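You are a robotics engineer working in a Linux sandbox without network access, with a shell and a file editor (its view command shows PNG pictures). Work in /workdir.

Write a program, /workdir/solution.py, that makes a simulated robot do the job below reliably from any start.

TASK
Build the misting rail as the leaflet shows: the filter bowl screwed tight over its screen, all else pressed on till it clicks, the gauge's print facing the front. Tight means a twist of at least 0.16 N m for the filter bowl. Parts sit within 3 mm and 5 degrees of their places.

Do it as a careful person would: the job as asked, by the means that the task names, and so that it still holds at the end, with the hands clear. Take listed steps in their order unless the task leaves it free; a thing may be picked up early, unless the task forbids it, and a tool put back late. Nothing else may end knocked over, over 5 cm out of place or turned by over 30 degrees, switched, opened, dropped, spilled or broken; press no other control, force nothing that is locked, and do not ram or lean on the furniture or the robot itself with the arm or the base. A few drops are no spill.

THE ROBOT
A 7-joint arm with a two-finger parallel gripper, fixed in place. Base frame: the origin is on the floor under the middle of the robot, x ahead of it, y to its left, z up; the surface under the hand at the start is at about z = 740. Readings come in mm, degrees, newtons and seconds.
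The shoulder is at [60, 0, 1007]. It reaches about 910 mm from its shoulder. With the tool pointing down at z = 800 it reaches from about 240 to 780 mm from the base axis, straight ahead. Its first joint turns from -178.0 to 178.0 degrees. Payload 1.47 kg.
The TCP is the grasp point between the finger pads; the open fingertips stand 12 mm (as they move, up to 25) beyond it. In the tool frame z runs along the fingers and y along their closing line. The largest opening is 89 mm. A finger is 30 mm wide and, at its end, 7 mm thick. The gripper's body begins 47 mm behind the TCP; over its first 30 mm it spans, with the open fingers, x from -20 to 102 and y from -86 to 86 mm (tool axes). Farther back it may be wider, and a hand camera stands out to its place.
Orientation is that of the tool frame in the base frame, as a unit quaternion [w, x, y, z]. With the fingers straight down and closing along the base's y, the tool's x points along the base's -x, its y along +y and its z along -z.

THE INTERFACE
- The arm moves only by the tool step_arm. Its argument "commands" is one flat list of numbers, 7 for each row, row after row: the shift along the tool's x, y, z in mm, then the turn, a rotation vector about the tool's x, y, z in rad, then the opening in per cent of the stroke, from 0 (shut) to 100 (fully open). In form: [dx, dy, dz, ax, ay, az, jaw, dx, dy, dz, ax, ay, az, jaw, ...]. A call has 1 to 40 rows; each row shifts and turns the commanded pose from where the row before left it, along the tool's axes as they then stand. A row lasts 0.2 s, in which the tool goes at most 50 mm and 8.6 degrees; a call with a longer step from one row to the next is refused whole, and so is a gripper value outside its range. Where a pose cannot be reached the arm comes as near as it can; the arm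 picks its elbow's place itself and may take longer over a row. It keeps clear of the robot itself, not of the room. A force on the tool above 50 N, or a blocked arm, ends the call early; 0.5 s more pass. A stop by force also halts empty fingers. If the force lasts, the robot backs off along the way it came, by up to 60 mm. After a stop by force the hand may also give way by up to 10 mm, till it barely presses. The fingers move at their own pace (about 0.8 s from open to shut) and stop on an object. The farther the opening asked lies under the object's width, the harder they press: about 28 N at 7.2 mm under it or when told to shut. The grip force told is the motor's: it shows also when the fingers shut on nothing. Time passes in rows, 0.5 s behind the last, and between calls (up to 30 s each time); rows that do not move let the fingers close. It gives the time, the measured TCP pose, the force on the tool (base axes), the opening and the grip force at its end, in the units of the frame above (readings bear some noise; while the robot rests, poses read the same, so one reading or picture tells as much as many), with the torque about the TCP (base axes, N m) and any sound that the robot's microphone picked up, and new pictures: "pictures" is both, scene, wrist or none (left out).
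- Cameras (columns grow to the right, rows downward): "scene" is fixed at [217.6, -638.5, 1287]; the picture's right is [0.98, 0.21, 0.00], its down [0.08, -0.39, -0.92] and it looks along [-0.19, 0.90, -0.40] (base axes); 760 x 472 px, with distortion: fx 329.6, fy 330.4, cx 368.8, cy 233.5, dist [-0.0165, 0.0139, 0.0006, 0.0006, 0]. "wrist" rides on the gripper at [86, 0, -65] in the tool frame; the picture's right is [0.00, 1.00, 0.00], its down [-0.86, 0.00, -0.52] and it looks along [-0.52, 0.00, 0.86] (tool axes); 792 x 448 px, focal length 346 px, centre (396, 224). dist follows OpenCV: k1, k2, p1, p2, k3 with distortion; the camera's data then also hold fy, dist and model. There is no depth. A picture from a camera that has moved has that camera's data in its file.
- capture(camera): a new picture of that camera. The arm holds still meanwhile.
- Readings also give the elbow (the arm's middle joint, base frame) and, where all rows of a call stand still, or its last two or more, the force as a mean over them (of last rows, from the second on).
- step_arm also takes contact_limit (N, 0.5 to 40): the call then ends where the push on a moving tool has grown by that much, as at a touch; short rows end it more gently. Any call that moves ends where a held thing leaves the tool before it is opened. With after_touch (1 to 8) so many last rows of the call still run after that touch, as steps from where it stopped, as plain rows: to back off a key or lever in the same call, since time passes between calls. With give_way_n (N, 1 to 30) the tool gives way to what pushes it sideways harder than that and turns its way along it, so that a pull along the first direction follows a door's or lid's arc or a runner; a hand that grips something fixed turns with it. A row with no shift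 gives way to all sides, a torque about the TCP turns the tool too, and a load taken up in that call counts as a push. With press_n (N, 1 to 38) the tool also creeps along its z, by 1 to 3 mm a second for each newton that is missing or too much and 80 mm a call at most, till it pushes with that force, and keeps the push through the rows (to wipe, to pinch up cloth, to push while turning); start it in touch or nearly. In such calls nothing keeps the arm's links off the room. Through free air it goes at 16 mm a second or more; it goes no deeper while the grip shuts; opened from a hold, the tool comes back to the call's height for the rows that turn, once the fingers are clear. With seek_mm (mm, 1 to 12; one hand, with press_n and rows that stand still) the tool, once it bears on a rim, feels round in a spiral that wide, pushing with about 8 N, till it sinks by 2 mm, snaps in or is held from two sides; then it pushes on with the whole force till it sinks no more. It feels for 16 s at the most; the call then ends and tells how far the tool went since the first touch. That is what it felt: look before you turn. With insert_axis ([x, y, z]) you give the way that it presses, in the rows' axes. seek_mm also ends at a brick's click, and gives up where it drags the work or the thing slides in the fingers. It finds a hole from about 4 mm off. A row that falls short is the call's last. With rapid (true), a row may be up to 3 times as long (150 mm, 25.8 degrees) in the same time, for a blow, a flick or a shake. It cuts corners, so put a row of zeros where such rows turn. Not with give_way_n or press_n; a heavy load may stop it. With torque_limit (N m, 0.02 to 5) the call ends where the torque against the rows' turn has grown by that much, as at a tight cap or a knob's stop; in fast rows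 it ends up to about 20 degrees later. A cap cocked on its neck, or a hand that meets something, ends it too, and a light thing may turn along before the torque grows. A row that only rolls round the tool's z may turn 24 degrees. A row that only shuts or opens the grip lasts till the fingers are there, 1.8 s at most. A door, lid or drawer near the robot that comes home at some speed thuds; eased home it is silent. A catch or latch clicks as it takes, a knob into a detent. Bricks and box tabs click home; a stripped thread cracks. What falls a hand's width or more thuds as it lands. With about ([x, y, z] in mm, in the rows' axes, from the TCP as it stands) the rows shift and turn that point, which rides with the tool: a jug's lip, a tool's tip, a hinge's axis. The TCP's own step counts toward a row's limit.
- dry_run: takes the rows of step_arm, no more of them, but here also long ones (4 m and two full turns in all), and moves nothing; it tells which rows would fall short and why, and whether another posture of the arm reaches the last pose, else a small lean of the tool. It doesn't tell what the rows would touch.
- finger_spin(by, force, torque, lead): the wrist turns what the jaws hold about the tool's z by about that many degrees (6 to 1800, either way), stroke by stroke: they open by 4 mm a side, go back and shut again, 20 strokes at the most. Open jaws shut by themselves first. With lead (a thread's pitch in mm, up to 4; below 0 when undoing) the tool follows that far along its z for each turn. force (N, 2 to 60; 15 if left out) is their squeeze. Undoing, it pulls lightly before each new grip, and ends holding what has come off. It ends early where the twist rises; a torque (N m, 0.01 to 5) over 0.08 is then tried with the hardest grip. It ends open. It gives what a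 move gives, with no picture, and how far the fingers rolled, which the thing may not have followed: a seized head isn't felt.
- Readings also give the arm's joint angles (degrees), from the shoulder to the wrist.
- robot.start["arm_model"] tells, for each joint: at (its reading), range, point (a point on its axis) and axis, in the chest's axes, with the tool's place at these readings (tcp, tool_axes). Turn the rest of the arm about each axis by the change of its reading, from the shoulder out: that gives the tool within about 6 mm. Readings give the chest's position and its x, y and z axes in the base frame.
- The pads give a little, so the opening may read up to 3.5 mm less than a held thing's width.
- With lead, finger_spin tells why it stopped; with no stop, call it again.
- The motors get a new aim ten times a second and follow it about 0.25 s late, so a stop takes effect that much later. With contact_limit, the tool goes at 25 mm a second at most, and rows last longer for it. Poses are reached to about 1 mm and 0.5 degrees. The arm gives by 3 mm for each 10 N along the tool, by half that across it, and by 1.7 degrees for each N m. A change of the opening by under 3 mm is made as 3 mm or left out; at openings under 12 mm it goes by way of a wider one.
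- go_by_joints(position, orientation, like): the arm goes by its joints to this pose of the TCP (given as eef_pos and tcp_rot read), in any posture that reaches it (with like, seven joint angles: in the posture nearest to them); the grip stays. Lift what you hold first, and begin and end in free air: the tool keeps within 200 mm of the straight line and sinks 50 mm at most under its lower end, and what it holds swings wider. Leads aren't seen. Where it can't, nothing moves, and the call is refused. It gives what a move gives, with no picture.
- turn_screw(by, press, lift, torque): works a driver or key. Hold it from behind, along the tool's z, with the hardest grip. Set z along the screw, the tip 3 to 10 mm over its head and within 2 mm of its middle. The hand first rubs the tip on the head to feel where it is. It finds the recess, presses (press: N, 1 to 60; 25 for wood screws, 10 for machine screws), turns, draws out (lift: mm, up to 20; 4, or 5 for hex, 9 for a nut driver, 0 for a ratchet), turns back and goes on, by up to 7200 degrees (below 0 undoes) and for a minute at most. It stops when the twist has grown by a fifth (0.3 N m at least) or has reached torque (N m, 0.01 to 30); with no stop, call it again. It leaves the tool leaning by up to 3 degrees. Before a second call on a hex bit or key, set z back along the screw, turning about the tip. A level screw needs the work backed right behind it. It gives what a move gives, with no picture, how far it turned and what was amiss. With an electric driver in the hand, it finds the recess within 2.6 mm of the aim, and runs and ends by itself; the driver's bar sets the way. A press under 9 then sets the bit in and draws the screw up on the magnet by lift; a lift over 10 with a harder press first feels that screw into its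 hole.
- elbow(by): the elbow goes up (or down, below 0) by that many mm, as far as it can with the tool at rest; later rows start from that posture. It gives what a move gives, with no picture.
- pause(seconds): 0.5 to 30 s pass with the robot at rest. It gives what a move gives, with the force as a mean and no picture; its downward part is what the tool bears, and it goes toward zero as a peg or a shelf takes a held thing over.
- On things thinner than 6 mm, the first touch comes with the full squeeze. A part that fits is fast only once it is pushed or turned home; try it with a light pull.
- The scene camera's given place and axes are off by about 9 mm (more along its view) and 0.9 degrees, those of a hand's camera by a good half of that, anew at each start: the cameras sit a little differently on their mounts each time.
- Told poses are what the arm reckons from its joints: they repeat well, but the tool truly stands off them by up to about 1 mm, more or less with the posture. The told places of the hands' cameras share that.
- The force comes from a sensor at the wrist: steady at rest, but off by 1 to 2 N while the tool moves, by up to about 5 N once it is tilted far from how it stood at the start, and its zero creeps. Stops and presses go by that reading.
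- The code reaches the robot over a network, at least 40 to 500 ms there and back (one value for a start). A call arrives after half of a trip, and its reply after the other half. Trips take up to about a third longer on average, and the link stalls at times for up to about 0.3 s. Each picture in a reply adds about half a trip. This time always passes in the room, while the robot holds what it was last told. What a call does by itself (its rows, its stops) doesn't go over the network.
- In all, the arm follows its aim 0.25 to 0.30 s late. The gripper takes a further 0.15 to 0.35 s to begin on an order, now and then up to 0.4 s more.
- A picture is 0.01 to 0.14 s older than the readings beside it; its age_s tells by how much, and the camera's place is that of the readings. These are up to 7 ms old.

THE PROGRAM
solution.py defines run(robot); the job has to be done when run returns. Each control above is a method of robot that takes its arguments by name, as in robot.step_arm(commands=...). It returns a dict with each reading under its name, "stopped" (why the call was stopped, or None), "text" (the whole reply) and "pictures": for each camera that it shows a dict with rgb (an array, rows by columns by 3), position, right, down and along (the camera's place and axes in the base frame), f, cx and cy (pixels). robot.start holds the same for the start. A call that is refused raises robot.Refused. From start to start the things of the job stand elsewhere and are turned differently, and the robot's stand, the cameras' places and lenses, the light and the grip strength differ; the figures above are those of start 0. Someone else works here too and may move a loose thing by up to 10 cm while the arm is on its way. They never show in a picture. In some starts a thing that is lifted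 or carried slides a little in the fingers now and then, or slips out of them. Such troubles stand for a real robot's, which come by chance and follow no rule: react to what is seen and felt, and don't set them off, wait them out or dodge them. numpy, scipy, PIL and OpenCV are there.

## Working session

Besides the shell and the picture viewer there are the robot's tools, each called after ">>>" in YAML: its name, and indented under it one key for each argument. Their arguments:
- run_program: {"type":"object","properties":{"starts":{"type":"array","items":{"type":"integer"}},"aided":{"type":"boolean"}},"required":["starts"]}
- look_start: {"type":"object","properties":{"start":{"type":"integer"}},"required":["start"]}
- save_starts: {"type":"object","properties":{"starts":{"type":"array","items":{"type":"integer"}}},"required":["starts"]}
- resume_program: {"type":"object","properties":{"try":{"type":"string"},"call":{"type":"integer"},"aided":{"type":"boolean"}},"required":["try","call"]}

Start 0 reads:
clock: 0.0
eef_pos: [172.2, 472.9, 1087.1]
tcp_rot: [0.0, 0.001, 1.0, 0.0]
ft_force: [0.0, 0.0, 0.0]
moment: [0.0, 0.0, 0.0]
gripper_width: 88.8
grasp_force: 0.0
joint angles: [76.2, 1.6, 0.5, 95.4, 0.0, 83.0, -103.3]
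elbow: [74.1, 59.0, 1297.9]
chest position: [0.1, 0.1, 1007.0]
chest axes: [[1.0, -0.0002, 0.0], [0.0002, 1.0, 0.0], [0.0, 0.0, 1.0]]
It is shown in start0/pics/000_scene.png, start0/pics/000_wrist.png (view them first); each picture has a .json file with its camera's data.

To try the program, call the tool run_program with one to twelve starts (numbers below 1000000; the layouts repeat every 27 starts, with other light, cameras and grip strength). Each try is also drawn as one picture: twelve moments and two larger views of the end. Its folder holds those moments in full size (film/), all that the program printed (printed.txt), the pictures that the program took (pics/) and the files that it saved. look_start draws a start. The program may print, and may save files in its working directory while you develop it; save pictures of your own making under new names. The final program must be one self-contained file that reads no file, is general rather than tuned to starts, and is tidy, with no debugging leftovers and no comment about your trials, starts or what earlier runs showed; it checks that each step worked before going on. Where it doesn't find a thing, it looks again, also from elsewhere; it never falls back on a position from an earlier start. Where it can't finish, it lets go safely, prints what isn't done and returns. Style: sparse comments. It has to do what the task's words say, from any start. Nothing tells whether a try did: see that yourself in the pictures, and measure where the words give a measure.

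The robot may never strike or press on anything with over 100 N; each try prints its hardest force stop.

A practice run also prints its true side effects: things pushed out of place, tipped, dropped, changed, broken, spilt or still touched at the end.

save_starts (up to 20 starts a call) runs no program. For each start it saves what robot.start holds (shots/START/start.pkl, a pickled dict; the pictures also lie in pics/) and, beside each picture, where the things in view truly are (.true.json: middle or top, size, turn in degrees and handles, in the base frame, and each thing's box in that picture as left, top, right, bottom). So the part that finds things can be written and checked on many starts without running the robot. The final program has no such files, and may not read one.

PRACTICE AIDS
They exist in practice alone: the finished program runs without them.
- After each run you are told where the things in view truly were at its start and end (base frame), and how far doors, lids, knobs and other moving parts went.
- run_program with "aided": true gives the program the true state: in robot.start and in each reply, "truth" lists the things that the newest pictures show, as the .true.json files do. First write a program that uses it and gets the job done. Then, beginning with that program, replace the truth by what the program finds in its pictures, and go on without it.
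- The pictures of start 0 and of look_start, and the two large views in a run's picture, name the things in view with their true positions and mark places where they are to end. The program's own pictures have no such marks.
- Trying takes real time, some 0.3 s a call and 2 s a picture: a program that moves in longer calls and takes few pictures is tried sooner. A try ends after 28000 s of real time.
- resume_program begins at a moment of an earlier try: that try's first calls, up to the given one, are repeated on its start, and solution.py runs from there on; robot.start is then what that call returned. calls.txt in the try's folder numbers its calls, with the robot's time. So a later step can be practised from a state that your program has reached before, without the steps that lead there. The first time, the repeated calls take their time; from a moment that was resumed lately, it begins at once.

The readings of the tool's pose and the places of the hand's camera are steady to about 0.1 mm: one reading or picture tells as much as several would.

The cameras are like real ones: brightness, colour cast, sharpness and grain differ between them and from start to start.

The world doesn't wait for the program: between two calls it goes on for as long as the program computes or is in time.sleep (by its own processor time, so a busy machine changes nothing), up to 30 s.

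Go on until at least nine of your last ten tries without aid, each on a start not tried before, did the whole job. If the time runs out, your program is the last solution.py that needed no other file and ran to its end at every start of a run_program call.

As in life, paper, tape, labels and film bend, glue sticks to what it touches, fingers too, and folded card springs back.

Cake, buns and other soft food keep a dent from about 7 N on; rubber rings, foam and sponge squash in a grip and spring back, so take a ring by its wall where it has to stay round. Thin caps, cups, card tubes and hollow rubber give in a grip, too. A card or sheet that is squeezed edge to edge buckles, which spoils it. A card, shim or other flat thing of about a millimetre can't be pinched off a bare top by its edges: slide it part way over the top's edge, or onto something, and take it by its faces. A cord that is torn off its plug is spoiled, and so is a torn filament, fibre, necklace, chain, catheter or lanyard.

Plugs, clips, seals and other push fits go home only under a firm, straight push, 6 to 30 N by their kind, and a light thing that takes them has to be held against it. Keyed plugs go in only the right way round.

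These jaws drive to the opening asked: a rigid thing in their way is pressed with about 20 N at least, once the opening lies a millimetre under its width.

```bash
cd /workdir; ls -laR . | head -50; cat start0/pics/*.json; nproc; free -g; python3 -c "import cv2, scipy, numpy, sys; print(cv2.__version__, scipy.__version__, numpy.__version__, sys.version)"; pip list 2>/dev/null
```

```text
.:
total 16
drwxr-xr-x  4 agent agent 4096 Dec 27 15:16 .
drwxr-xr-x 22 root  root  4096 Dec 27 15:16 ..
drwxr-xr-x  2 agent agent 4096 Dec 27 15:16 pics
drwxr-xr-x  3 agent agent 4096 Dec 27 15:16 start0

./pics:
total 8
drwxr-xr-x 2 agent agent 4096 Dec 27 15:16 .
drwxr-xr-x 4 agent agent 4096 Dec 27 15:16 ..

./start0:
total 12
drwxr-xr-x 3 agent agent 4096 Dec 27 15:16 .
drwxr-xr-x 4 agent agent 4096 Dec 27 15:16 ..
drwxr-xr-x 2 agent agent 4096 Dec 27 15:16 pics

./start0/pics:
total 1068
drwxr-xr-x 2 agent agent   4096 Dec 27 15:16 .
drwxr-xr-x 3 agent agent   4096 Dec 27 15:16 ..
-rw-r--r-- 1 agent agent    274 Jan  1  1970 000_scene.json
-rw-r--r-- 1 agent agent 566996 Jan  1  1970 000_scene.png
-rw-r--r-- 1 agent agent    194 Jan  1  1970 000_wrist.json
-rw-r--r-- 1 agent agent 505161 Jan  1  1970 000_wrist.png
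{"position": [217.6, -638.5, 1287.0], "right": [0.9786, 0.2056, 0.0], "down": [0.0817, -0.3887, -0.9177], "along": [-0.1887, 0.8981, -0.3972], "f": 329.6, "cx": 368.8, "cy": 233.5, "fy": 330.4, "dist": [-0.0165, 0.0139, 0.0006, 0.0006, 0], "model": "radial", "age_s": 0.018}{"position": [85.6, 473.3, 1150.9], "right": [0.0011, 1.0, -0.0003], "down": [0.8559, -0.0007, 0.5172], "along": [0.5172, -0.0009, -0.8559], "f": 346.0, "cx": 396.0, "cy": 224.0, "age_s": 0.035}2
               total        used        free      shared  buff/cache   available
Mem:               3           0           3           0           0           3
Swap:              0           0           0
4.12.0 1.16.1 2.3.5 3.13.15 (main, Aug  5 2026, 12:25:43) [GCC 15.3.0]
```

View /workdir/start0/pics/000_scene.png

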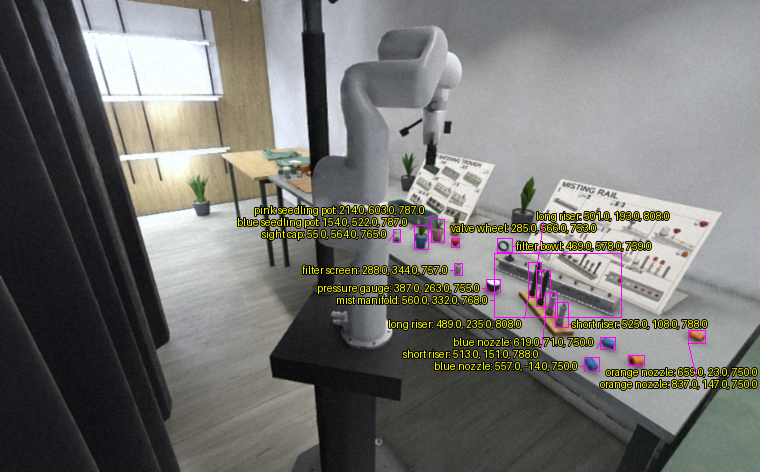

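View /workdir/start0/pics/000_wrist.png

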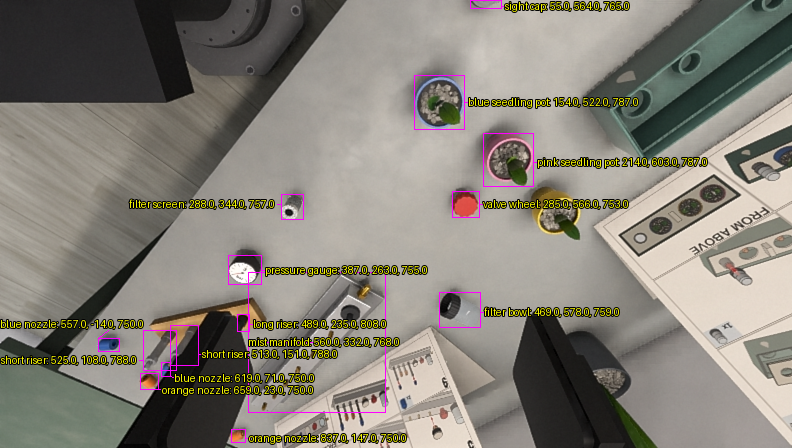

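>>> save_starts:
  starts: [0,1,2,3,4,5,6,7,8,9,10,11,12,13]

```text
shots/0: start.pkl, pics/000_scene.true.json, pics/000_wrist.true.json
shots/1: start.pkl, pics/000_scene.true.json, pics/000_wrist.true.json
shots/2: start.pkl, pics/000_scene.true.json, pics/000_wrist.true.json
shots/3: start.pkl, pics/000_scene.true.json, pics/000_wrist.true.json
shots/4: start.pkl, pics/000_scene.true.json, pics/000_wrist.true.json
shots/5: start.pkl, pics/000_scene.true.json, pics/000_wrist.true.json
shots/6: start.pkl, pics/000_scene.true.json, pics/000_wrist.true.json
shots/7: start.pkl, pics/000_scene.true.json, pics/000_wrist.true.json
shots/8: start.pkl, pics/000_scene.true.json, pics/000_wrist.true.json
shots/9: start.pkl, pics/000_scene.true.json, pics/000_wrist.true.json
shots/10: start.pkl, pics/000_scene.true.json, pics/000_wrist.true.json
shots/11: start.pkl, pics/000_scene.true.json, pics/000_wrist.true.json
shots/12: start.pkl, pics/000_scene.true.json, pics/000_wrist.true.json
shots/13: start.pkl, pics/000_scene.true.json, pics/000_wrist.true.json
```

>>> look_start:
  start: 1

```text
clock: 0.0
eef_pos: [363.3, -8.7, 1090.6]
tcp_rot: [0.0, 0.001, 1.0, 0.001]
ft_force: [0.0, 0.0, 0.0]
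moment: [0.0, 0.0, 0.0]
gripper_width: 88.8
grasp_force: 0.1
joint angles: [75.4, -58.7, -41.5, 123.7, -35.7, 104.0, -139.2]
elbow: [36.0, -231.1, 1193.1]
chest position: [-0.1, -0.1, 1007.1]
chest axes: [[1.0, 0.0, 0.0], [0.0, 1.0, 0.0], [0.0, 0.0, 1.0]]
pictures: runs/002_start1/pics/000_scene.png, runs/002_start1/pics/000_wrist.png
```

```bash
cd /workdir; ls -R shots/0 runs; cat shots/0/pics/000_scene.true.json; echo; cat shots/0/pics/000_wrist.true.json; python3 -c "
import pickle
s=pickle.load(open('shots/0/start.pkl','rb'))
for k,v in s.items():
    if k=='pictures':
        for c,p in v.items(): print(c,{a:(b.shape if hasattr(b,'shape') and a=='rgb' else b) for a,b in p.items()})
    else: print(k,repr(v))
"
```

```text
runs:
002_start1

runs/002_start1:
pics

runs/002_start1/pics:
000_scene.json
000_scene.png
000_wrist.json
000_wrist.png

shots/0:
pics
start.pkl

shots/0/pics:
000_scene.json
000_scene.png
000_scene.true.json
000_wrist.json
000_wrist.png
000_wrist.true.json
{"time_s": 0.0, "things": [{"name": "mist manifold", "centre": [560.0, 332.0, 768.0], "size": [356.0, 80.0, 57.0], "yaw": -37.0, "tilt": 0, "foot_top_z": [740.0, 797.0], "box": [494, 253, 621, 317]}, {"name": "filter screen", "centre": [288.0, 344.0, 757.0], "size": [19.0, 19.0, 34.0], "yaw": -18.0, "tilt": 0, "foot_top_z": [740.0, 774.0], "box": [454, 263, 462, 275]}, {"name": "filter bowl", "centre": [469.0, 578.0, 759.0], "size": [38.0, 38.0, 54.0], "yaw": 60.0, "tilt": 90, "foot_top_z": [740.0, 778.0], "box": [497, 238, 512, 252]}, {"name": "valve wheel", "centre": [285.0, 566.0, 753.0], "size": [33.0, 33.0, 26.0], "yaw": -153.0, "tilt": 0, "foot_top_z": [740.0, 766.0], "box": [451, 238, 459, 247]}, {"name": "pressure gauge", "centre": [387.0, 263.0, 755.0], "size": [40.0, 40.0, 30.0], "yaw":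 53.0, "tilt": 0, "foot_top_z": [740.0, 770.0], "box": [486, 279, 500, 292]}, {"name": "long riser", "centre": [489.0, 235.0, 808.0], "size": [17.0, 17.0, 107.0], "yaw": -74.0, "tilt": 0, "foot_top_z": [755.0, 862.0], "box": [528, 262, 541, 297]}, {"name": "blue nozzle", "centre": [619.0, 71.0, 750.0], "size": [20.0, 20.0, 27.0], "yaw": 152.0, "tilt": 90, "foot_top_z": [740.0, 760.0], "box": [600, 337, 615, 349]}, {"name": "short riser", "centre": [525.0, 108.0, 788.0], "size": [17.0, 17.0, 67.0], "yaw": -74.0, "tilt": 0, "foot_top_z": [755.0, 822.0], "box": [555, 302, 568, 327]}, {"name": "orange nozzle", "centre": [659.0, 23.0, 750.0], "size": [20.0, 20.0, 27.0], "yaw": 17.0, "tilt": 90, "foot_top_z": [740.0, 760.0], "box": [628, 355, 644, 365]}, {"name": "short riser", "centre": [513.0, 151.0, 788.0], "size": [17.0, 17.0, 67.0], "yaw": -74.0, "tilt": 0, "foot_top_z": [755.0, 822.0], "box": [545, 292, 557, 317]}, {"name": "orange nozzle", "centre": [837.0, 147.0, 750.0], "size": [20.0, 20.0, 27.0], "yaw": 123.0, "tilt": 90, "foot_top_z": [740.0, 760.0], "box": [688, 330, 705, 343]}, {"name": "long riser", "centre": [501.0, 193.0, 808.0], "size": [17.0, 17.0, 107.0], "yaw": -74.0, "tilt": 0, "foot_top_z": [755.0, 862.0], "box": [536, 270, 550, 306]}, {"name": "blue nozzle", "centre": [557.0, -14.0, 750.0], "size": [20.0, 20.0, 27.0], "yaw": -85.0, "tilt": 90, "foot_top_z": [740.0, 760.0], "box": [584, 357, 599, 371]}, {"name": "blue seedling pot", "centre": [154.0, 522.0, 787.0], "size": [50.0, 50.0, 94.0], "yaw": 54.0, "tilt": 0, "foot_top_z": [740.0, 834.0], "box": [414, 225, 428, 249]}, {"name": "pink seedling pot", "centre": [214.0, 603.0, 787.0], "size": [50.0, 50.0, 94.0], "yaw": 36.0, "tilt": 0, "foot_top_z": [740.0, 834.0], "box": [431, 219, 444, 242]}, {"name":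 "sight cap", "centre": [55.0, 564.0, 765.0], "size": [30.0, 30.0, 50.0], "yaw": -45.0, "tilt": 0, "foot_top_z": [740.0, 790.0], "box": [393, 229, 400, 242]}]}
{"time_s": 0.0, "things": [{"name": "mist manifold", "centre": [560.0, 332.0, 768.0], "size": [356.0, 80.0, 57.0], "yaw": -37.0, "tilt": 0, "foot_top_z": [740.0, 797.0], "box": [248, 272, 385, 412]}, {"name": "filter screen", "centre": [288.0, 344.0, 757.0], "size": [19.0, 19.0, 34.0], "yaw": -18.0, "tilt": 0, "foot_top_z": [740.0, 774.0], "box": [281, 194, 303, 219]}, {"name": "filter bowl", "centre": [469.0, 578.0, 759.0], "size": [38.0, 38.0, 54.0], "yaw": 60.0, "tilt": 90, "foot_top_z": [740.0, 778.0], "box": [439, 292, 480, 327]}, {"name": "valve wheel", "centre": [285.0, 566.0, 753.0], "size": [33.0, 33.0, 26.0], "yaw": -153.0, "tilt": 0, "foot_top_z": [740.0, 766.0], "box": [452, 191, 479, 217]}, {"name": "pressure gauge", "centre": [387.0, 263.0, 755.0], "size": [40.0, 40.0, 30.0], "yaw": 53.0, "tilt": 0, "foot_top_z": [740.0, 770.0], "box": [228, 255, 261, 284]}, {"name": "long riser", "centre": [489.0, 235.0, 808.0], "size": [17.0, 17.0, 107.0], "yaw": -74.0, "tilt": 0, "foot_top_z": [755.0, 862.0], "box": [237, 314, 249, 331]}, {"name": "blue nozzle", "centre": [619.0, 71.0, 750.0], "size": [20.0, 20.0, 27.0], "yaw": 152.0, "tilt": 90, "foot_top_z": [740.0, 760.0], "box": [161, 362, 170, 376]}, {"name": "short riser", "centre": [525.0, 108.0, 788.0], "size": [17.0, 17.0, 67.0], "yaw": -74.0, "tilt": 0, "foot_top_z": [755.0, 822.0], "box": [143, 330, 176, 370]}, {"name": "orange nozzle", "centre": [659.0, 23.0, 750.0], "size": [20.0, 20.0, 27.0], "yaw": 17.0, "tilt": 90, "foot_top_z": [740.0, 760.0], "box": [140, 373, 158, 389]}, {"name": "short riser", "centre": [513.0, 151.0, 788.0], "size": [17.0, 17.0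, 67.0], "yaw": -74.0, "tilt": 0, "foot_top_z": [755.0, 822.0], "box": [170, 325, 198, 365]}, {"name": "orange nozzle", "centre": [837.0, 147.0, 750.0], "size": [20.0, 20.0, 27.0], "yaw": 123.0, "tilt": 90, "foot_top_z": [740.0, 760.0], "box": [231, 429, 245, 442]}, {"name": "long riser", "centre": [501.0, 193.0, 808.0], "size": [17.0, 17.0, 107.0], "yaw": -74.0, "tilt": 0, "foot_top_z": [755.0, 862.0]}, {"name": "blue nozzle", "centre": [557.0, -14.0, 750.0], "size": [20.0, 20.0, 27.0], "yaw": -85.0, "tilt": 90, "foot_top_z": [740.0, 760.0], "box": [98, 338, 119, 351]}, {"name": "blue seedling pot", "centre": [154.0, 522.0, 787.0], "size": [50.0, 50.0, 94.0], "yaw": 54.0, "tilt": 0, "foot_top_z": [740.0, 834.0], "box": [414, 75, 464, 129]}, {"name": "pink seedling pot", "centre": [214.0, 603.0, 787.0], "size": [50.0, 50.0, 94.0], "yaw": 36.0, "tilt": 0, "foot_top_z": [740.0, 834.0], "box": [483, 133, 533, 186]}, {"name": "sight cap", "centre": [55.0, 564.0, 765.0], "size": [30.0, 30.0, 50.0], "yaw": -45.0, "tilt": 0, "foot_top_z": [740.0, 790.0], "box": [470, 0, 501, 8]}]}stopped None
text 'clock: 0.0\neef_pos: [172.2, 472.9, 1087.1]\ntcp_rot: [0.0, 0.001, 1.0, 0.0]\nft_force: [0.0, 0.0, 0.0]\nmoment: [0.0, 0.0, 0.0]\ngripper_width: 88.8\ngrasp_force: 0.0\njoint angles: [76.2, 1.6, 0.5, 95.4, 0.0, 83.0, -103.3]\nelbow: [74.1, 59.0, 1297.9]\nchest position: [0.1, 0.1, 1007.0]\nchest axes: [[1.0, -0.0002, 0.0], [0.0002, 1.0, 0.0], [0.0, 0.0, 1.0]]'
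clock 0.0
eef_pos [172.2, 472.9, 1087.1]
tcp_rot [0.0, 0.001, 1.0, 0.0]
ft_force [0.0, 0.0, 0.0]
moment [0.0, 0.0, 0.0]
gripper_width 88.8
grasp_force 0.0
joint angles [76.2, 1.6, 0.5, 95.4, 0.0, 83.0, -103.3]
elbow [74.1, 59.0, 1297.9]
chest position [0.1, 0.1, 1007.0]
chest axes [[1.0, -0.0002, 0.0], [0.0002, 1.0, 0.0], [0.0, 0.0, 1.0]]
scene {'position': array([ 217.6, -638.5, 1287. ]), 'right': array([0.9786, 0.2056, 0.    ]), 'down': array([ 0.0817, -0.3887, -0.9177]), 'along': array([-0.1887,  0.8981, -0.3972]), 'f': 329.6, 'cx': 368.8, 'cy': 233.5, 'fy': 330.4, 'dist': array([-0.0165,  0.0139,  0.0006,  0.0006,  0.    ]), 'model': 'radial', 'age_s': 0.018, 'rgb': (472, 760, 3)}
wrist {'position': array([  85.6,  473.3, 1150.9]), 'right': array([ 1.1e-03,  1.0e+00, -3.0e-04]), 'down': array([ 8.559e-01, -7.000e-04,  5.172e-01]), 'along': array([ 0.5172, -0.0009, -0.8559]), 'f': 346.0, 'cx': 396.0, 'cy': 224.0, 'age_s': 0.035, 'rgb': (448, 792, 3)}
arm_model {'at': [76.19, 1.58, 0.49, 95.41, -0.04, 83.0, -103.26], 'range': [[-175.0, 175.0], [-116.0, 118.0], [-175.0, 175.0], [-3.0, 181.0], [-175.0, 175.0], [-95.0, 178.0], [-175.0, 175.0]], 'point': [[60.0, 0.0, 0.0], [60.0, 0.0, 0.0], [61.9, 7.9, 292.9], [74.0, 58.9, 291.4], [154.5, 398.9, 326.7], [154.5, 398.9, 326.7], [172.1, 472.9, 229.7]], 'axis': [[0.0, 0.0, 1.0], [-0.9711, 0.2386, 0.0], [0.0066, 0.0268, 0.9996], [-0.9731, 0.2304, 0.0002], [0.2286, 0.9659, -0.1217], [-0.9731, 0.2303, -0.0004], [0.0004, 0.0, -1.0]], 'slides': [False, False, False, False, False, False, False], 'tcp': [172.1, 472.9, 79.9], 'tool_axes': [[-1.0, 0.0009, -0.0004], [0.0009, 1.0, 0.0], [0.0004, 0.0, -1.0]]}
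```

>>> save_starts:
  starts: [14,15,16,17,18,19,20,21,22,23,24,25,26]

```text
shots/14: start.pkl, pics/000_scene.true.json, pics/000_wrist.true.json
shots/15: start.pkl, pics/000_scene.true.json, pics/000_wrist.true.json
shots/16: start.pkl, pics/000_scene.true.json, pics/000_wrist.true.json
shots/17: start.pkl, pics/000_scene.true.json, pics/000_wrist.true.json
shots/18: start.pkl, pics/000_scene.true.json, pics/000_wrist.true.json
shots/19: start.pkl, pics/000_scene.true.json, pics/000_wrist.true.json
shots/20: start.pkl, pics/000_scene.true.json, pics/000_wrist.true.json
shots/21: start.pkl, pics/000_scene.true.json, pics/000_wrist.true.json
shots/22: start.pkl, pics/000_scene.true.json, pics/000_wrist.true.json
shots/23: start.pkl, pics/000_scene.true.json, pics/000_wrist.true.json
shots/24: start.pkl, pics/000_scene.true.json, pics/000_wrist.true.json
shots/25: start.pkl, pics/000_scene.true.json, pics/000_wrist.true.json
shots/26: start.pkl, pics/000_scene.true.json, pics/000_wrist.true.json
```

View /workdir/runs/002_start1/pics/000_scene.png

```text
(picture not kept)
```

View /workdir/runs/002_start1/pics/000_wrist.png

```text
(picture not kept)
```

```bash
cd /workdir; mkdir -p dev; cat > dev/tab.py <<'E'
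import json,pickle,numpy as np
for s in range(27):
    st=pickle.load(open(f'shots/{s}/start.pkl','rb'))
    T={}
    for c in('scene','wrist'):
        for t in json.load(open(f'shots/{s}/pics/000_{c}.true.json'))['things']:
            T[(t['name'],tuple(t['centre']))]=t
    T=list(T.values())
    m=[t for t in T if t['name']=='mist manifold']
    print('==',s,'eef',st['eef_pos'],'J',st['joint angles'],'scene',st['pictures']['scene']['position'],st['pictures']['scene']['rgb'].shape,st['pictures']['wrist']['rgb'].shape,st['pictures']['wrist']['f'],st['chest position'])
    if not m: print('no manifold'); c=np.zeros(2);a=0
    else:
        m=m[0]; c=np.array(m['centre'][:2]); a=np.radians(m['yaw'])
    R=np.array([[np.cos(a),np.sin(a)],[-np.sin(a),np.cos(a)]])
    for t in sorted(T,key=lambda t:t['name']):
        p=np.array(t['centre'])
        print('   %-20s'%t['name'],p,'r=%d'%np.hypot(p[0]-60,p[1]),'loc',np.round(R@(p[:2]-c)),'yaw',t['yaw'],'tilt',t['tilt'],t['size'])
E
python3 dev/tab.py > dev/tab.txt; head -130 dev/tab.txt
```

```text
== 0 eef [172.2, 472.9, 1087.1] J [76.2, 1.6, 0.5, 95.4, 0.0, 83.0, -103.3] scene [ 217.6 -638.5 1287. ] (472, 760, 3) (448, 792, 3) 346.0 [0.1, 0.1, 1007.0]
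   blue nozzle          [619.  71. 750.] r=563 loc [ 204. -173.] yaw 152.0 tilt 90 [20.0, 20.0, 27.0]
   blue nozzle          [557. -14. 750.] r=497 loc [ 206. -278.] yaw -85.0 tilt 90 [20.0, 20.0, 27.0]
   blue seedling pot    [154. 522. 787.] r=530 loc [-439.  -93.] yaw 54.0 tilt 0 [50.0, 50.0, 94.0]
   filter bowl          [469. 578. 759.] r=708 loc [-221.  142.] yaw 60.0 tilt 90 [38.0, 38.0, 54.0]
   filter screen        [288. 344. 757.] r=412 loc [-224. -154.] yaw -18.0 tilt 0 [19.0, 19.0, 34.0]
   long riser           [489. 235. 808.] r=489 loc [   2. -120.] yaw -74.0 tilt 0 [17.0, 17.0, 107.0]
   long riser           [501. 193. 808.] r=481 loc [  37. -147.] yaw -74.0 tilt 0 [17.0, 17.0, 107.0]
   mist manifold        [560. 332. 768.] r=600 loc [0. 0.] yaw -37.0 tilt 0 [356.0, 80.0, 57.0]
   orange nozzle        [659.  23. 750.] r=599 loc [ 265. -187.] yaw 17.0 tilt 90 [20.0, 20.0, 27.0]
   orange nozzle        [837. 147. 750.] r=790 loc [333.  19.] yaw 123.0 tilt 90 [20.0, 20.0, 27.0]
   pink seedling pot    [214. 603. 787.] r=622 loc [-439.    8.] yaw 36.0 tilt 0 [50.0, 50.0, 94.0]
   pressure gauge       [387. 263. 755.] r=419 loc [ -97. -159.] yaw 53.0 tilt 0 [40.0, 40.0, 30.0]
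   short riser          [525. 108. 788.] r=477 loc [ 107. -200.] yaw -74.0 tilt 0 [17.0, 17.0, 67.0]
   short riser          [513. 151. 788.] r=477 loc [  71. -173.] yaw -74.0 tilt 0 [17.0, 17.0, 67.0]
   sight cap            [ 55. 564. 765.] r=564 loc [-543. -119.] yaw -45.0 tilt 0 [30.0, 30.0, 50.0]
   valve wheel          [285. 566. 753.] r=609 loc [-360.   21.] yaw -153.0 tilt 0 [33.0, 33.0, 26.0]
== 1 eef [363.3, -8.7, 1090.6] J [75.4, -58.7, -41.5, 123.7, -35.7, 104.0, -139.2] scene [  45.6 -638.5 1288.7] (472, 760, 3) (448, 792, 3) 346.0 [-0.1, -0.1, 1007.1]
   blue nozzle          [409. -14. 750.] r=349 loc [385. -87.] yaw -22.0 tilt 90 [20.0, 20.0, 27.0]
   blue nozzle          [394. 210. 750.] r=394 loc [ 178. -174.] yaw 177.0 tilt 90 [20.0, 20.0, 27.0]
   filter bowl          [689. 584. 767.] r=858 loc [-271.  -17.] yaw -68.0 tilt 0 [38.0, 38.0, 54.0]
   filter screen        [493. 547. 757.] r=697 loc [-172. -190.] yaw -119.0 tilt 0 [19.0, 19.0, 34.0]
   long riser           [478. 307. 808.] r=518 loc [  59. -127.] yaw -94.0 tilt 0 [17.0, 17.0, 107.0]
   long riser           [475. 263. 808.] r=491 loc [ 102. -115.] yaw -94.0 tilt 0 [17.0, 17.0, 107.0]
   mist manifold        [617. 322. 768.] r=643 loc [0. 0.] yaw -109.0 tilt 0 [356.0, 80.0, 57.0]
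   orange nozzle        [471.  67. 750.] r=416 loc [289. -55.] yaw -71.0 tilt 90 [20.0, 20.0, 27.0]
   orange nozzle        [632. 102. 750.] r=581 loc [203.  86.] yaw 35.0 tilt 90 [20.0, 20.0, 27.0]
   peg strip            [473. 241. 753.] r=478 loc [ 123. -110.] yaw -94.0 tilt 0 [180.0, 50.0, 26.0]
   pressure gauge       [420. 382. 755.] r=524 loc [   7. -206.] yaw -50.0 tilt 0 [40.0, 40.0, 30.0]
   short riser          [469. 175. 788.] r=444 loc [187. -92.] yaw -94.0 tilt 0 [17.0, 17.0, 67.0]
   short riser          [472. 219. 788.] r=466 loc [ 145. -104.] yaw -94.0 tilt 0 [17.0, 17.0, 67.0]
   valve wheel          [461. 608. 753.] r=728 loc [-220. -241.] yaw 117.0 tilt 0 [33.0, 33.0, 26.0]
== 2 eef [255.1, 358.0, 1029.4] J [62.0, -13.7, -0.6, 121.1, 0.0, 72.6, -118.6] scene [ 222.5  644.6 1280.7] (472, 760, 3) (448, 792, 3) 346.0 [-0.1, 0.1, 1007.1]
   blue nozzle          [525. 478. 750.] r=666 loc [-218.   58.] yaw -87.0 tilt 90 [20.0, 20.0, 27.0]
   blue nozzle          [521. 295. 750.] r=547 loc [-185.  238.] yaw -18.0 tilt 90 [20.0, 20.0, 27.0]
   filter bowl          [ 68. 569. 759.] r=569 loc [ 219. -104.] yaw 10.0 tilt 90 [38.0, 38.0, 54.0]
   filter screen        [-11. 559. 757.] r=563 loc [ 299. -106.] yaw -84.0 tilt 0 [19.0, 19.0, 34.0]
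   long riser           [321. 385. 808.] r=465 loc [ -2. 118.] yaw -25.0 tilt 0 [17.0, 17.0, 107.0]
   long riser           [361. 366. 808.] r=473 loc [-38. 143.] yaw -25.0 tilt 0 [17.0, 17.0, 107.0]
   mist manifold        [301. 501. 768.] r=555 loc [0. 0.] yaw -171.0 tilt 0 [356.0, 80.0, 57.0]
   misting rail leaflet [378. 720. 873.] r=787 loc [-110. -204.] yaw 2.0 tilt 0 [420.0, 193.0, 265.0]
   orange nozzle        [580. 399. 750.] r=655 loc [-260.  144.] yaw -64.0 tilt 90 [20.0, 20.0, 27.0]
   orange nozzle        [587. 343. 750.] r=628 loc [-258.  201.] yaw -2.0 tilt 90 [20.0, 20.0, 27.0]
   peg strip            [381. 357. 753.] r=480 loc [-56. 155.] yaw -25.0 tilt 0 [180.0, 50.0, 26.0]
   pressure gauge       [132. 314. 755.] r=322 loc [196. 158.] yaw 46.0 tilt 0 [40.0, 40.0, 30.0]
   short riser          [441. 329. 788.] r=503 loc [-111.  192.] yaw -25.0 tilt 0 [17.0, 17.0, 67.0]
   short riser          [401. 347. 788.] r=486 loc [-75. 168.] yaw -25.0 tilt 0 [17.0, 17.0, 67.0]
   valve wheel          [-10. 621. 753.] r=624 loc [ 288. -167.] yaw -34.0 tilt 0 [33.0, 33.0, 26.0]
== 3 eef [436.7, 202.0, 1069.8] J [65.2, -12.2, -33.0, 110.8, -6.8, 79.5, -146.0] scene [ 400.9  643.8 1440.9] (472, 760, 3) (448, 792, 3) 346.0 [0.1, 0.1, 1007.1]
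   blue nozzle          [429. 493. 750.] r=615 loc [-232.  130.] yaw 97.0 tilt 90 [20.0, 20.0, 27.0]
   blue nozzle          [272. 532. 750.] r=572 loc [-75.  88.] yaw 64.0 tilt 90 [20.0, 20.0, 27.0]
   filter bowl          [ 27. 459. 767.] r=460 loc [171. 157.] yaw 33.0 tilt 0 [38.0, 38.0, 54.0]
   filter screen        [-84. 602. 757.] r=618 loc [279.  12.] yaw -46.0 tilt 0 [19.0, 19.0, 34.0]
   long riser           [136. 453. 808.] r=459 loc [ 62. 165.] yaw -10.0 tilt 0 [17.0, 17.0, 107.0]
   long riser           [179. 446. 808.] r=461 loc [ 19. 173.] yaw -10.0 tilt 0 [17.0, 17.0, 107.0]
   mist manifold        [195. 619. 768.] r=633 loc [0. 0.] yaw -179.0 tilt 0 [356.0, 80.0, 57.0]
   orange nozzle        [349. 480. 750.] r=560 loc [-152.  142.] yaw 90.0 tilt 90 [20.0, 20.0, 27.0]
   orange nozzle        [370. 407. 750.] r=511 loc [-171.  215.] yaw -78.0 tilt 90 [20.0, 20.0, 27.0]
   pressure gauge       [ -1. 526. 755.] r=529 loc [198.  90.] yaw 97.0 tilt 0 [40.0, 40.0, 30.0]
   short riser          [266. 432. 788.] r=478 loc [-68. 188.] yaw -10.0 tilt 0 [17.0, 17.0, 67.0]
   short riser          [223. 439. 788.] r=468 loc [-25. 180.] yaw -10.0 tilt 0 [17.0, 17.0, 67.0]
   valve wheel          [ 84. 534. 753.] r=534 loc [112.  83.] yaw -83.0 tilt 0 [33.0, 33.0, 26.0]
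== 4 eef [386.5, -21.5, 1051.4] J [71.5, -56.1, -47.1, 127.6, -37.6, 95.9, -144.3] scene [ 224.2  495.8 1440.8] (472, 760, 3) (448, 792, 3) 346.0 [-0.0, 0.1, 1007.1]
   blue nozzle          [617. 276. 750.] r=621 loc [-111.  -99.] yaw -27.0 tilt 90 [20.0, 20.0, 27.0]
   blue nozzle          [539.  85. 750.] r=486 loc [-194.   90.] yaw -153.0 tilt 90 [20.0, 20.0, 27.0]
   filter bowl          [433. 543. 767.] r=658 loc [ 209. -152.] yaw -83.0 tilt 0 [38.0, 38.0, 54.0]
   filter screen        [227. 351. 757.] r=388 loc [214. 130.] yaw -110.0 tilt 0 [19.0, 19.0, 34.0]
   long riser           [362. 196. 808.] r=360 loc [  9. 140.] yaw -29.0 tilt 0 [17.0, 17.0, 107.0]
   long riser           [400. 174. 808.] r=381 loc [-33. 128.] yaw -29.0 tilt 0 [17.0, 17.0, 107.0]
   mist manifold        [469. 287. 768.] r=499 loc [0. 0.] yaw 134.0 tilt 0 [356.0, 80.0, 57.0]
   orange nozzle        [594.  52. 750.] r=536 loc [-256.   73.] yaw -14.0 tilt 90 [20.0, 20.0, 27.0]
   orange nozzle        [332. 139. 750.] r=305 loc [-11. 201.] yaw -16.0 tilt 90 [20.0, 20.0, 27.0]
   peg strip            [419. 164. 753.] r=394 loc [-54. 121.] yaw -29.0 tilt 0 [180.0, 50.0, 26.0]
   pressure gauge       [223. 271. 755.] r=316 loc [159. 188.] yaw -104.0 tilt 0 [40.0, 40.0, 30.0]
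   short riser          [477. 131. 788.] r=437 loc [-118.  103.] yaw -29.0 tilt 0 [17.0, 17.0, 67.0]
   short riser          [438. 153. 788.] r=407 loc [-75. 115.] yaw -29.0 tilt 0 [17.0, 17.0, 67.0]
   valve wheel          [250. 547. 753.] r=579 loc [339. -23.] yaw 166.0 tilt 0 [33.0, 33.0, 26.0]
== 5 eef [501.4, 18.0, 996.7] J [91.5, -36.7, -72.8, 116.7, -35.7, 78.3, -149.0] scene [ 397.8  643.6 1441.3] (472, 760, 3) (448, 792, 3) 346.0 [0.1, 0.0, 1007.1]
   blue nozzle          [616. 264. 750.] r=615 loc [ 40. 108.] yaw -83.0 tilt 90 [20.0, 20.0, 27.0]
   blue nozzle          [438.  12. 750.] r=378 loc [-212.  286.] yaw -14.0 tilt 90 [20.0, 20.0, 27.0]
   filter bowl          [662. 472. 759.] r=764 loc [248.  62.] yaw 44.0 tilt 90 [38.0, 38.0, 54.0]
   filter screen        [688. 568. 757.] r=846 loc [344.  36.] yaw -126.0 tilt 0 [19.0, 19.0, 34.0]
   long riser           [525. 269. 808.] r=537 loc [ 45. 199.] yaw -104.0 tilt 0 [17.0, 17.0, 107.0]
   long riser           [514. 226. 808.] r=507 loc [  2. 210.] yaw -104.0 tilt 0 [17.0, 17.0, 107.0]
   mist manifold        [724. 224. 768.] r=700 loc [0. 0.] yaw 90.0 tilt 0 [356.0, 80.0, 57.0]
   orange nozzle        [553.  19. 750.] r=493 loc [-205.  171.] yaw 113.0 tilt 90 [20.0, 20.0, 27.0]
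   orange nozzle        [620. 195. 750.] r=592 loc [-29. 104.] yaw 22.0 tilt 90 [20.0, 20.0, 27.0]
   peg strip            [509. 205. 753.] r=493 loc [-19. 215.] yaw -104.0 tilt 0 [180.0, 50.0, 26.0]
   pressure gauge       [586. 357. 755.] r=635 loc [133. 138.] yaw 36.0 tilt 0 [40.0, 40.0, 30.0]
   short riser          [492. 141. 788.] r=454 loc [-83. 232.] yaw -104.0 tilt 0 [17.0, 17.0, 67.0]
   short riser          [503. 183. 788.] r=479 loc [-41. 221.] yaw -104.0 tilt 0 [17.0, 17.0, 67.0]
   valve wheel          [519. 428. 753.] r=627 loc [204. 205.] yaw -18.0 tilt 0 [33.0, 33.0, 26.0]
== 6 eef [471.8, 116.6, 1042.7] J [95.2, -30.1, -64.2, 113.7, -27.1, 81.5, -141.2] scene [  61.4 -646.4 1446.5] (472, 760, 3) (448, 792, 3) 346.0 [-0.2, 0.2, 1007.2]
   blue nozzle          [573. -16. 750.] r=513 loc [254. -73.] yaw 76.0 tilt 90 [20.0, 20.0, 27.0]
   blue nozzle          [478.  58. 750.] r=422 loc [ 185. -172.] yaw 155.0 tilt 90 [20.0, 20.0, 27.0]
   filter bowl          [658. 497. 759.] r=777 loc [-263.  -15.] yaw 10.0 tilt 90 [38.0, 38.0, 54.0]
   filter screen        [568. 485. 757.] r=702 loc [-246. -104.] yaw -139.0 tilt 0 [19.0, 19.0, 34.0]
   long riser           [458. 281. 808.] r=487 loc [ -36. -203.] yaw -90.0 tilt 0 [17.0, 17.0, 107.0]
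   long riser           [458. 237. 808.] r=463 loc [   8. -201.] yaw -90.0 tilt 0 [17.0, 17.0, 107.0]
   mist manifold        [659. 234. 768.] r=643 loc [0. 0.] yaw -93.0 tilt 0 [356.0, 80.0, 57.0]
   misting rail leaflet [845. 216. 873.] r=814 loc [  8. 187.] yaw -84.0 tilt 0 [420.0, 193.0, 265.0]
   orange nozzle        [525.  73. 750.] r=470 loc [ 168. -125.] yaw 60.0 tilt 90 [20.0, 20.0, 27.0]
   orange nozzle        [437. -43. 750.] r=379 loc [ 288. -207.] yaw -174.0 tilt 90 [20.0, 20.0, 27.0]
   peg strip            [458. 215. 753.] r=452 loc [  29. -200.] yaw -90.0 tilt 0 [180.0, 50.0, 26.0]
   pressure gauge       [492. 424. 755.] r=605 loc [-181. -177.] yaw -136.0 tilt 0 [40.0, 40.0, 30.0]
   short riser          [458. 149. 788.] r=424 loc [  95. -196.] yaw -90.0 tilt 0 [17.0, 17.0, 67.0]
   short riser          [458. 193. 788.] r=442 loc [  51. -199.] yaw -90.0 tilt 0 [17.0, 17.0, 67.0]
   valve wheel          [550. 160. 753.] r=515 loc [  80. -105.] yaw -105.0 tilt 0 [33.0, 33.0, 26.0]
== 7 eef [430.4, -168.4, 1086.1] J [-43.8, -14.5, 16.8, 111.8, 3.9, 82.2, 151.4] scene [  50.8 -490.  1284.3] (472, 760, 3) (448, 792, 3) 346.0 [-0.0, -0.0, 1007.1]
   blue nozzle          [566. 151. 750.] r=528 loc [ -1. 141.] yaw 101.0 tilt 90 [20.0, 20.0, 27.0]
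   blue nozzle          [549. -68. 750.] r=493 loc [-221.  147.] yaw -137.0 tilt 90 [20.0, 20.0, 27.0]
   filter bowl          [724. 391. 759.] r=770 loc [247.  -4.] yaw 137.0 tilt 90 [38.0, 38.0, 54.0]
   filter screen        [539. 467. 757.] r=668 loc [313. 185.] yaw 24.0 tilt 0 [19.0, 19.0, 34.0]
   long riser           [478. 286. 808.] r=506 loc [129. 236.] yaw -97.0 tilt 0 [17.0, 17.0, 107.0]
   long riser           [473. 242. 808.] r=478 loc [ 85. 239.] yaw -97.0 tilt 0 [17.0, 17.0, 107.0]
   mist manifold        [707. 145. 768.] r=663 loc [0. 0.] yaw 87.0 tilt 0 [356.0, 80.0, 57.0]
   orange nozzle        [492. -22. 750.] r=432 loc [-178.  206.] yaw -45.0 tilt 90 [20.0, 20.0, 27.0]
   orange nozzle        [535.  91. 750.] r=483 loc [-63. 169.] yaw 24.0 tilt 90 [20.0, 20.0, 27.0]
   pressure gauge       [482. 376. 755.] r=565 loc [219. 237.] yaw 90.0 tilt 0 [40.0, 40.0, 30.0]
   short riser          [463. 155. 788.] r=431 loc [ -3. 244.] yaw -97.0 tilt 0 [17.0, 17.0, 67.0]
   short riser          [468. 199. 788.] r=453 loc [ 41. 241.] yaw -97.0 tilt 0 [17.0, 17.0, 67.0]
   valve wheel          [607. 248. 753.] r=600 loc [ 98. 105.] yaw -103.0 tilt 0 [33.0, 33.0, 26.0]
== 8 eef [93.4, 460.7, 1025.7] J [84.8, -3.2, 1.1, 110.8, 0.0, 72.4, -94.2] scene [ 397.7  646.7 1440. ] (472, 760, 3) (448, 792, 3) 346.0 [0.1, 0.0, 1007.0]
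   blue nozzle          [482. 433. 750.] r=604 loc [-216.   92.] yaw -97.0 tilt 90 [20.0, 20.0, 27.0]
   blue nozzle          [544. 478. 750.] r=680 loc [-276.   44.] yaw -108.0 tilt 90 [20.0, 20.0, 27.0]
   blue seedling pot    [-210.  428.  787.] r=506 loc [475. 133.] yaw 99.0 tilt 0 [50.0, 50.0, 94.0]
   filter bowl          [ -9. 656. 759.] r=659 loc [ 286. -105.] yaw 101.0 tilt 90 [38.0, 38.0, 54.0]
   filter screen        [-46. 526. 757.] r=536 loc [316.  27.] yaw -94.0 tilt 0 [19.0, 19.0, 34.0]
   long riser           [179. 371. 808.] r=389 loc [ 83. 170.] yaw -4.0 tilt 0 [17.0, 17.0, 107.0]
   long riser           [223. 368. 808.] r=402 loc [ 39. 170.] yaw -4.0 tilt 0 [17.0, 17.0, 107.0]
```

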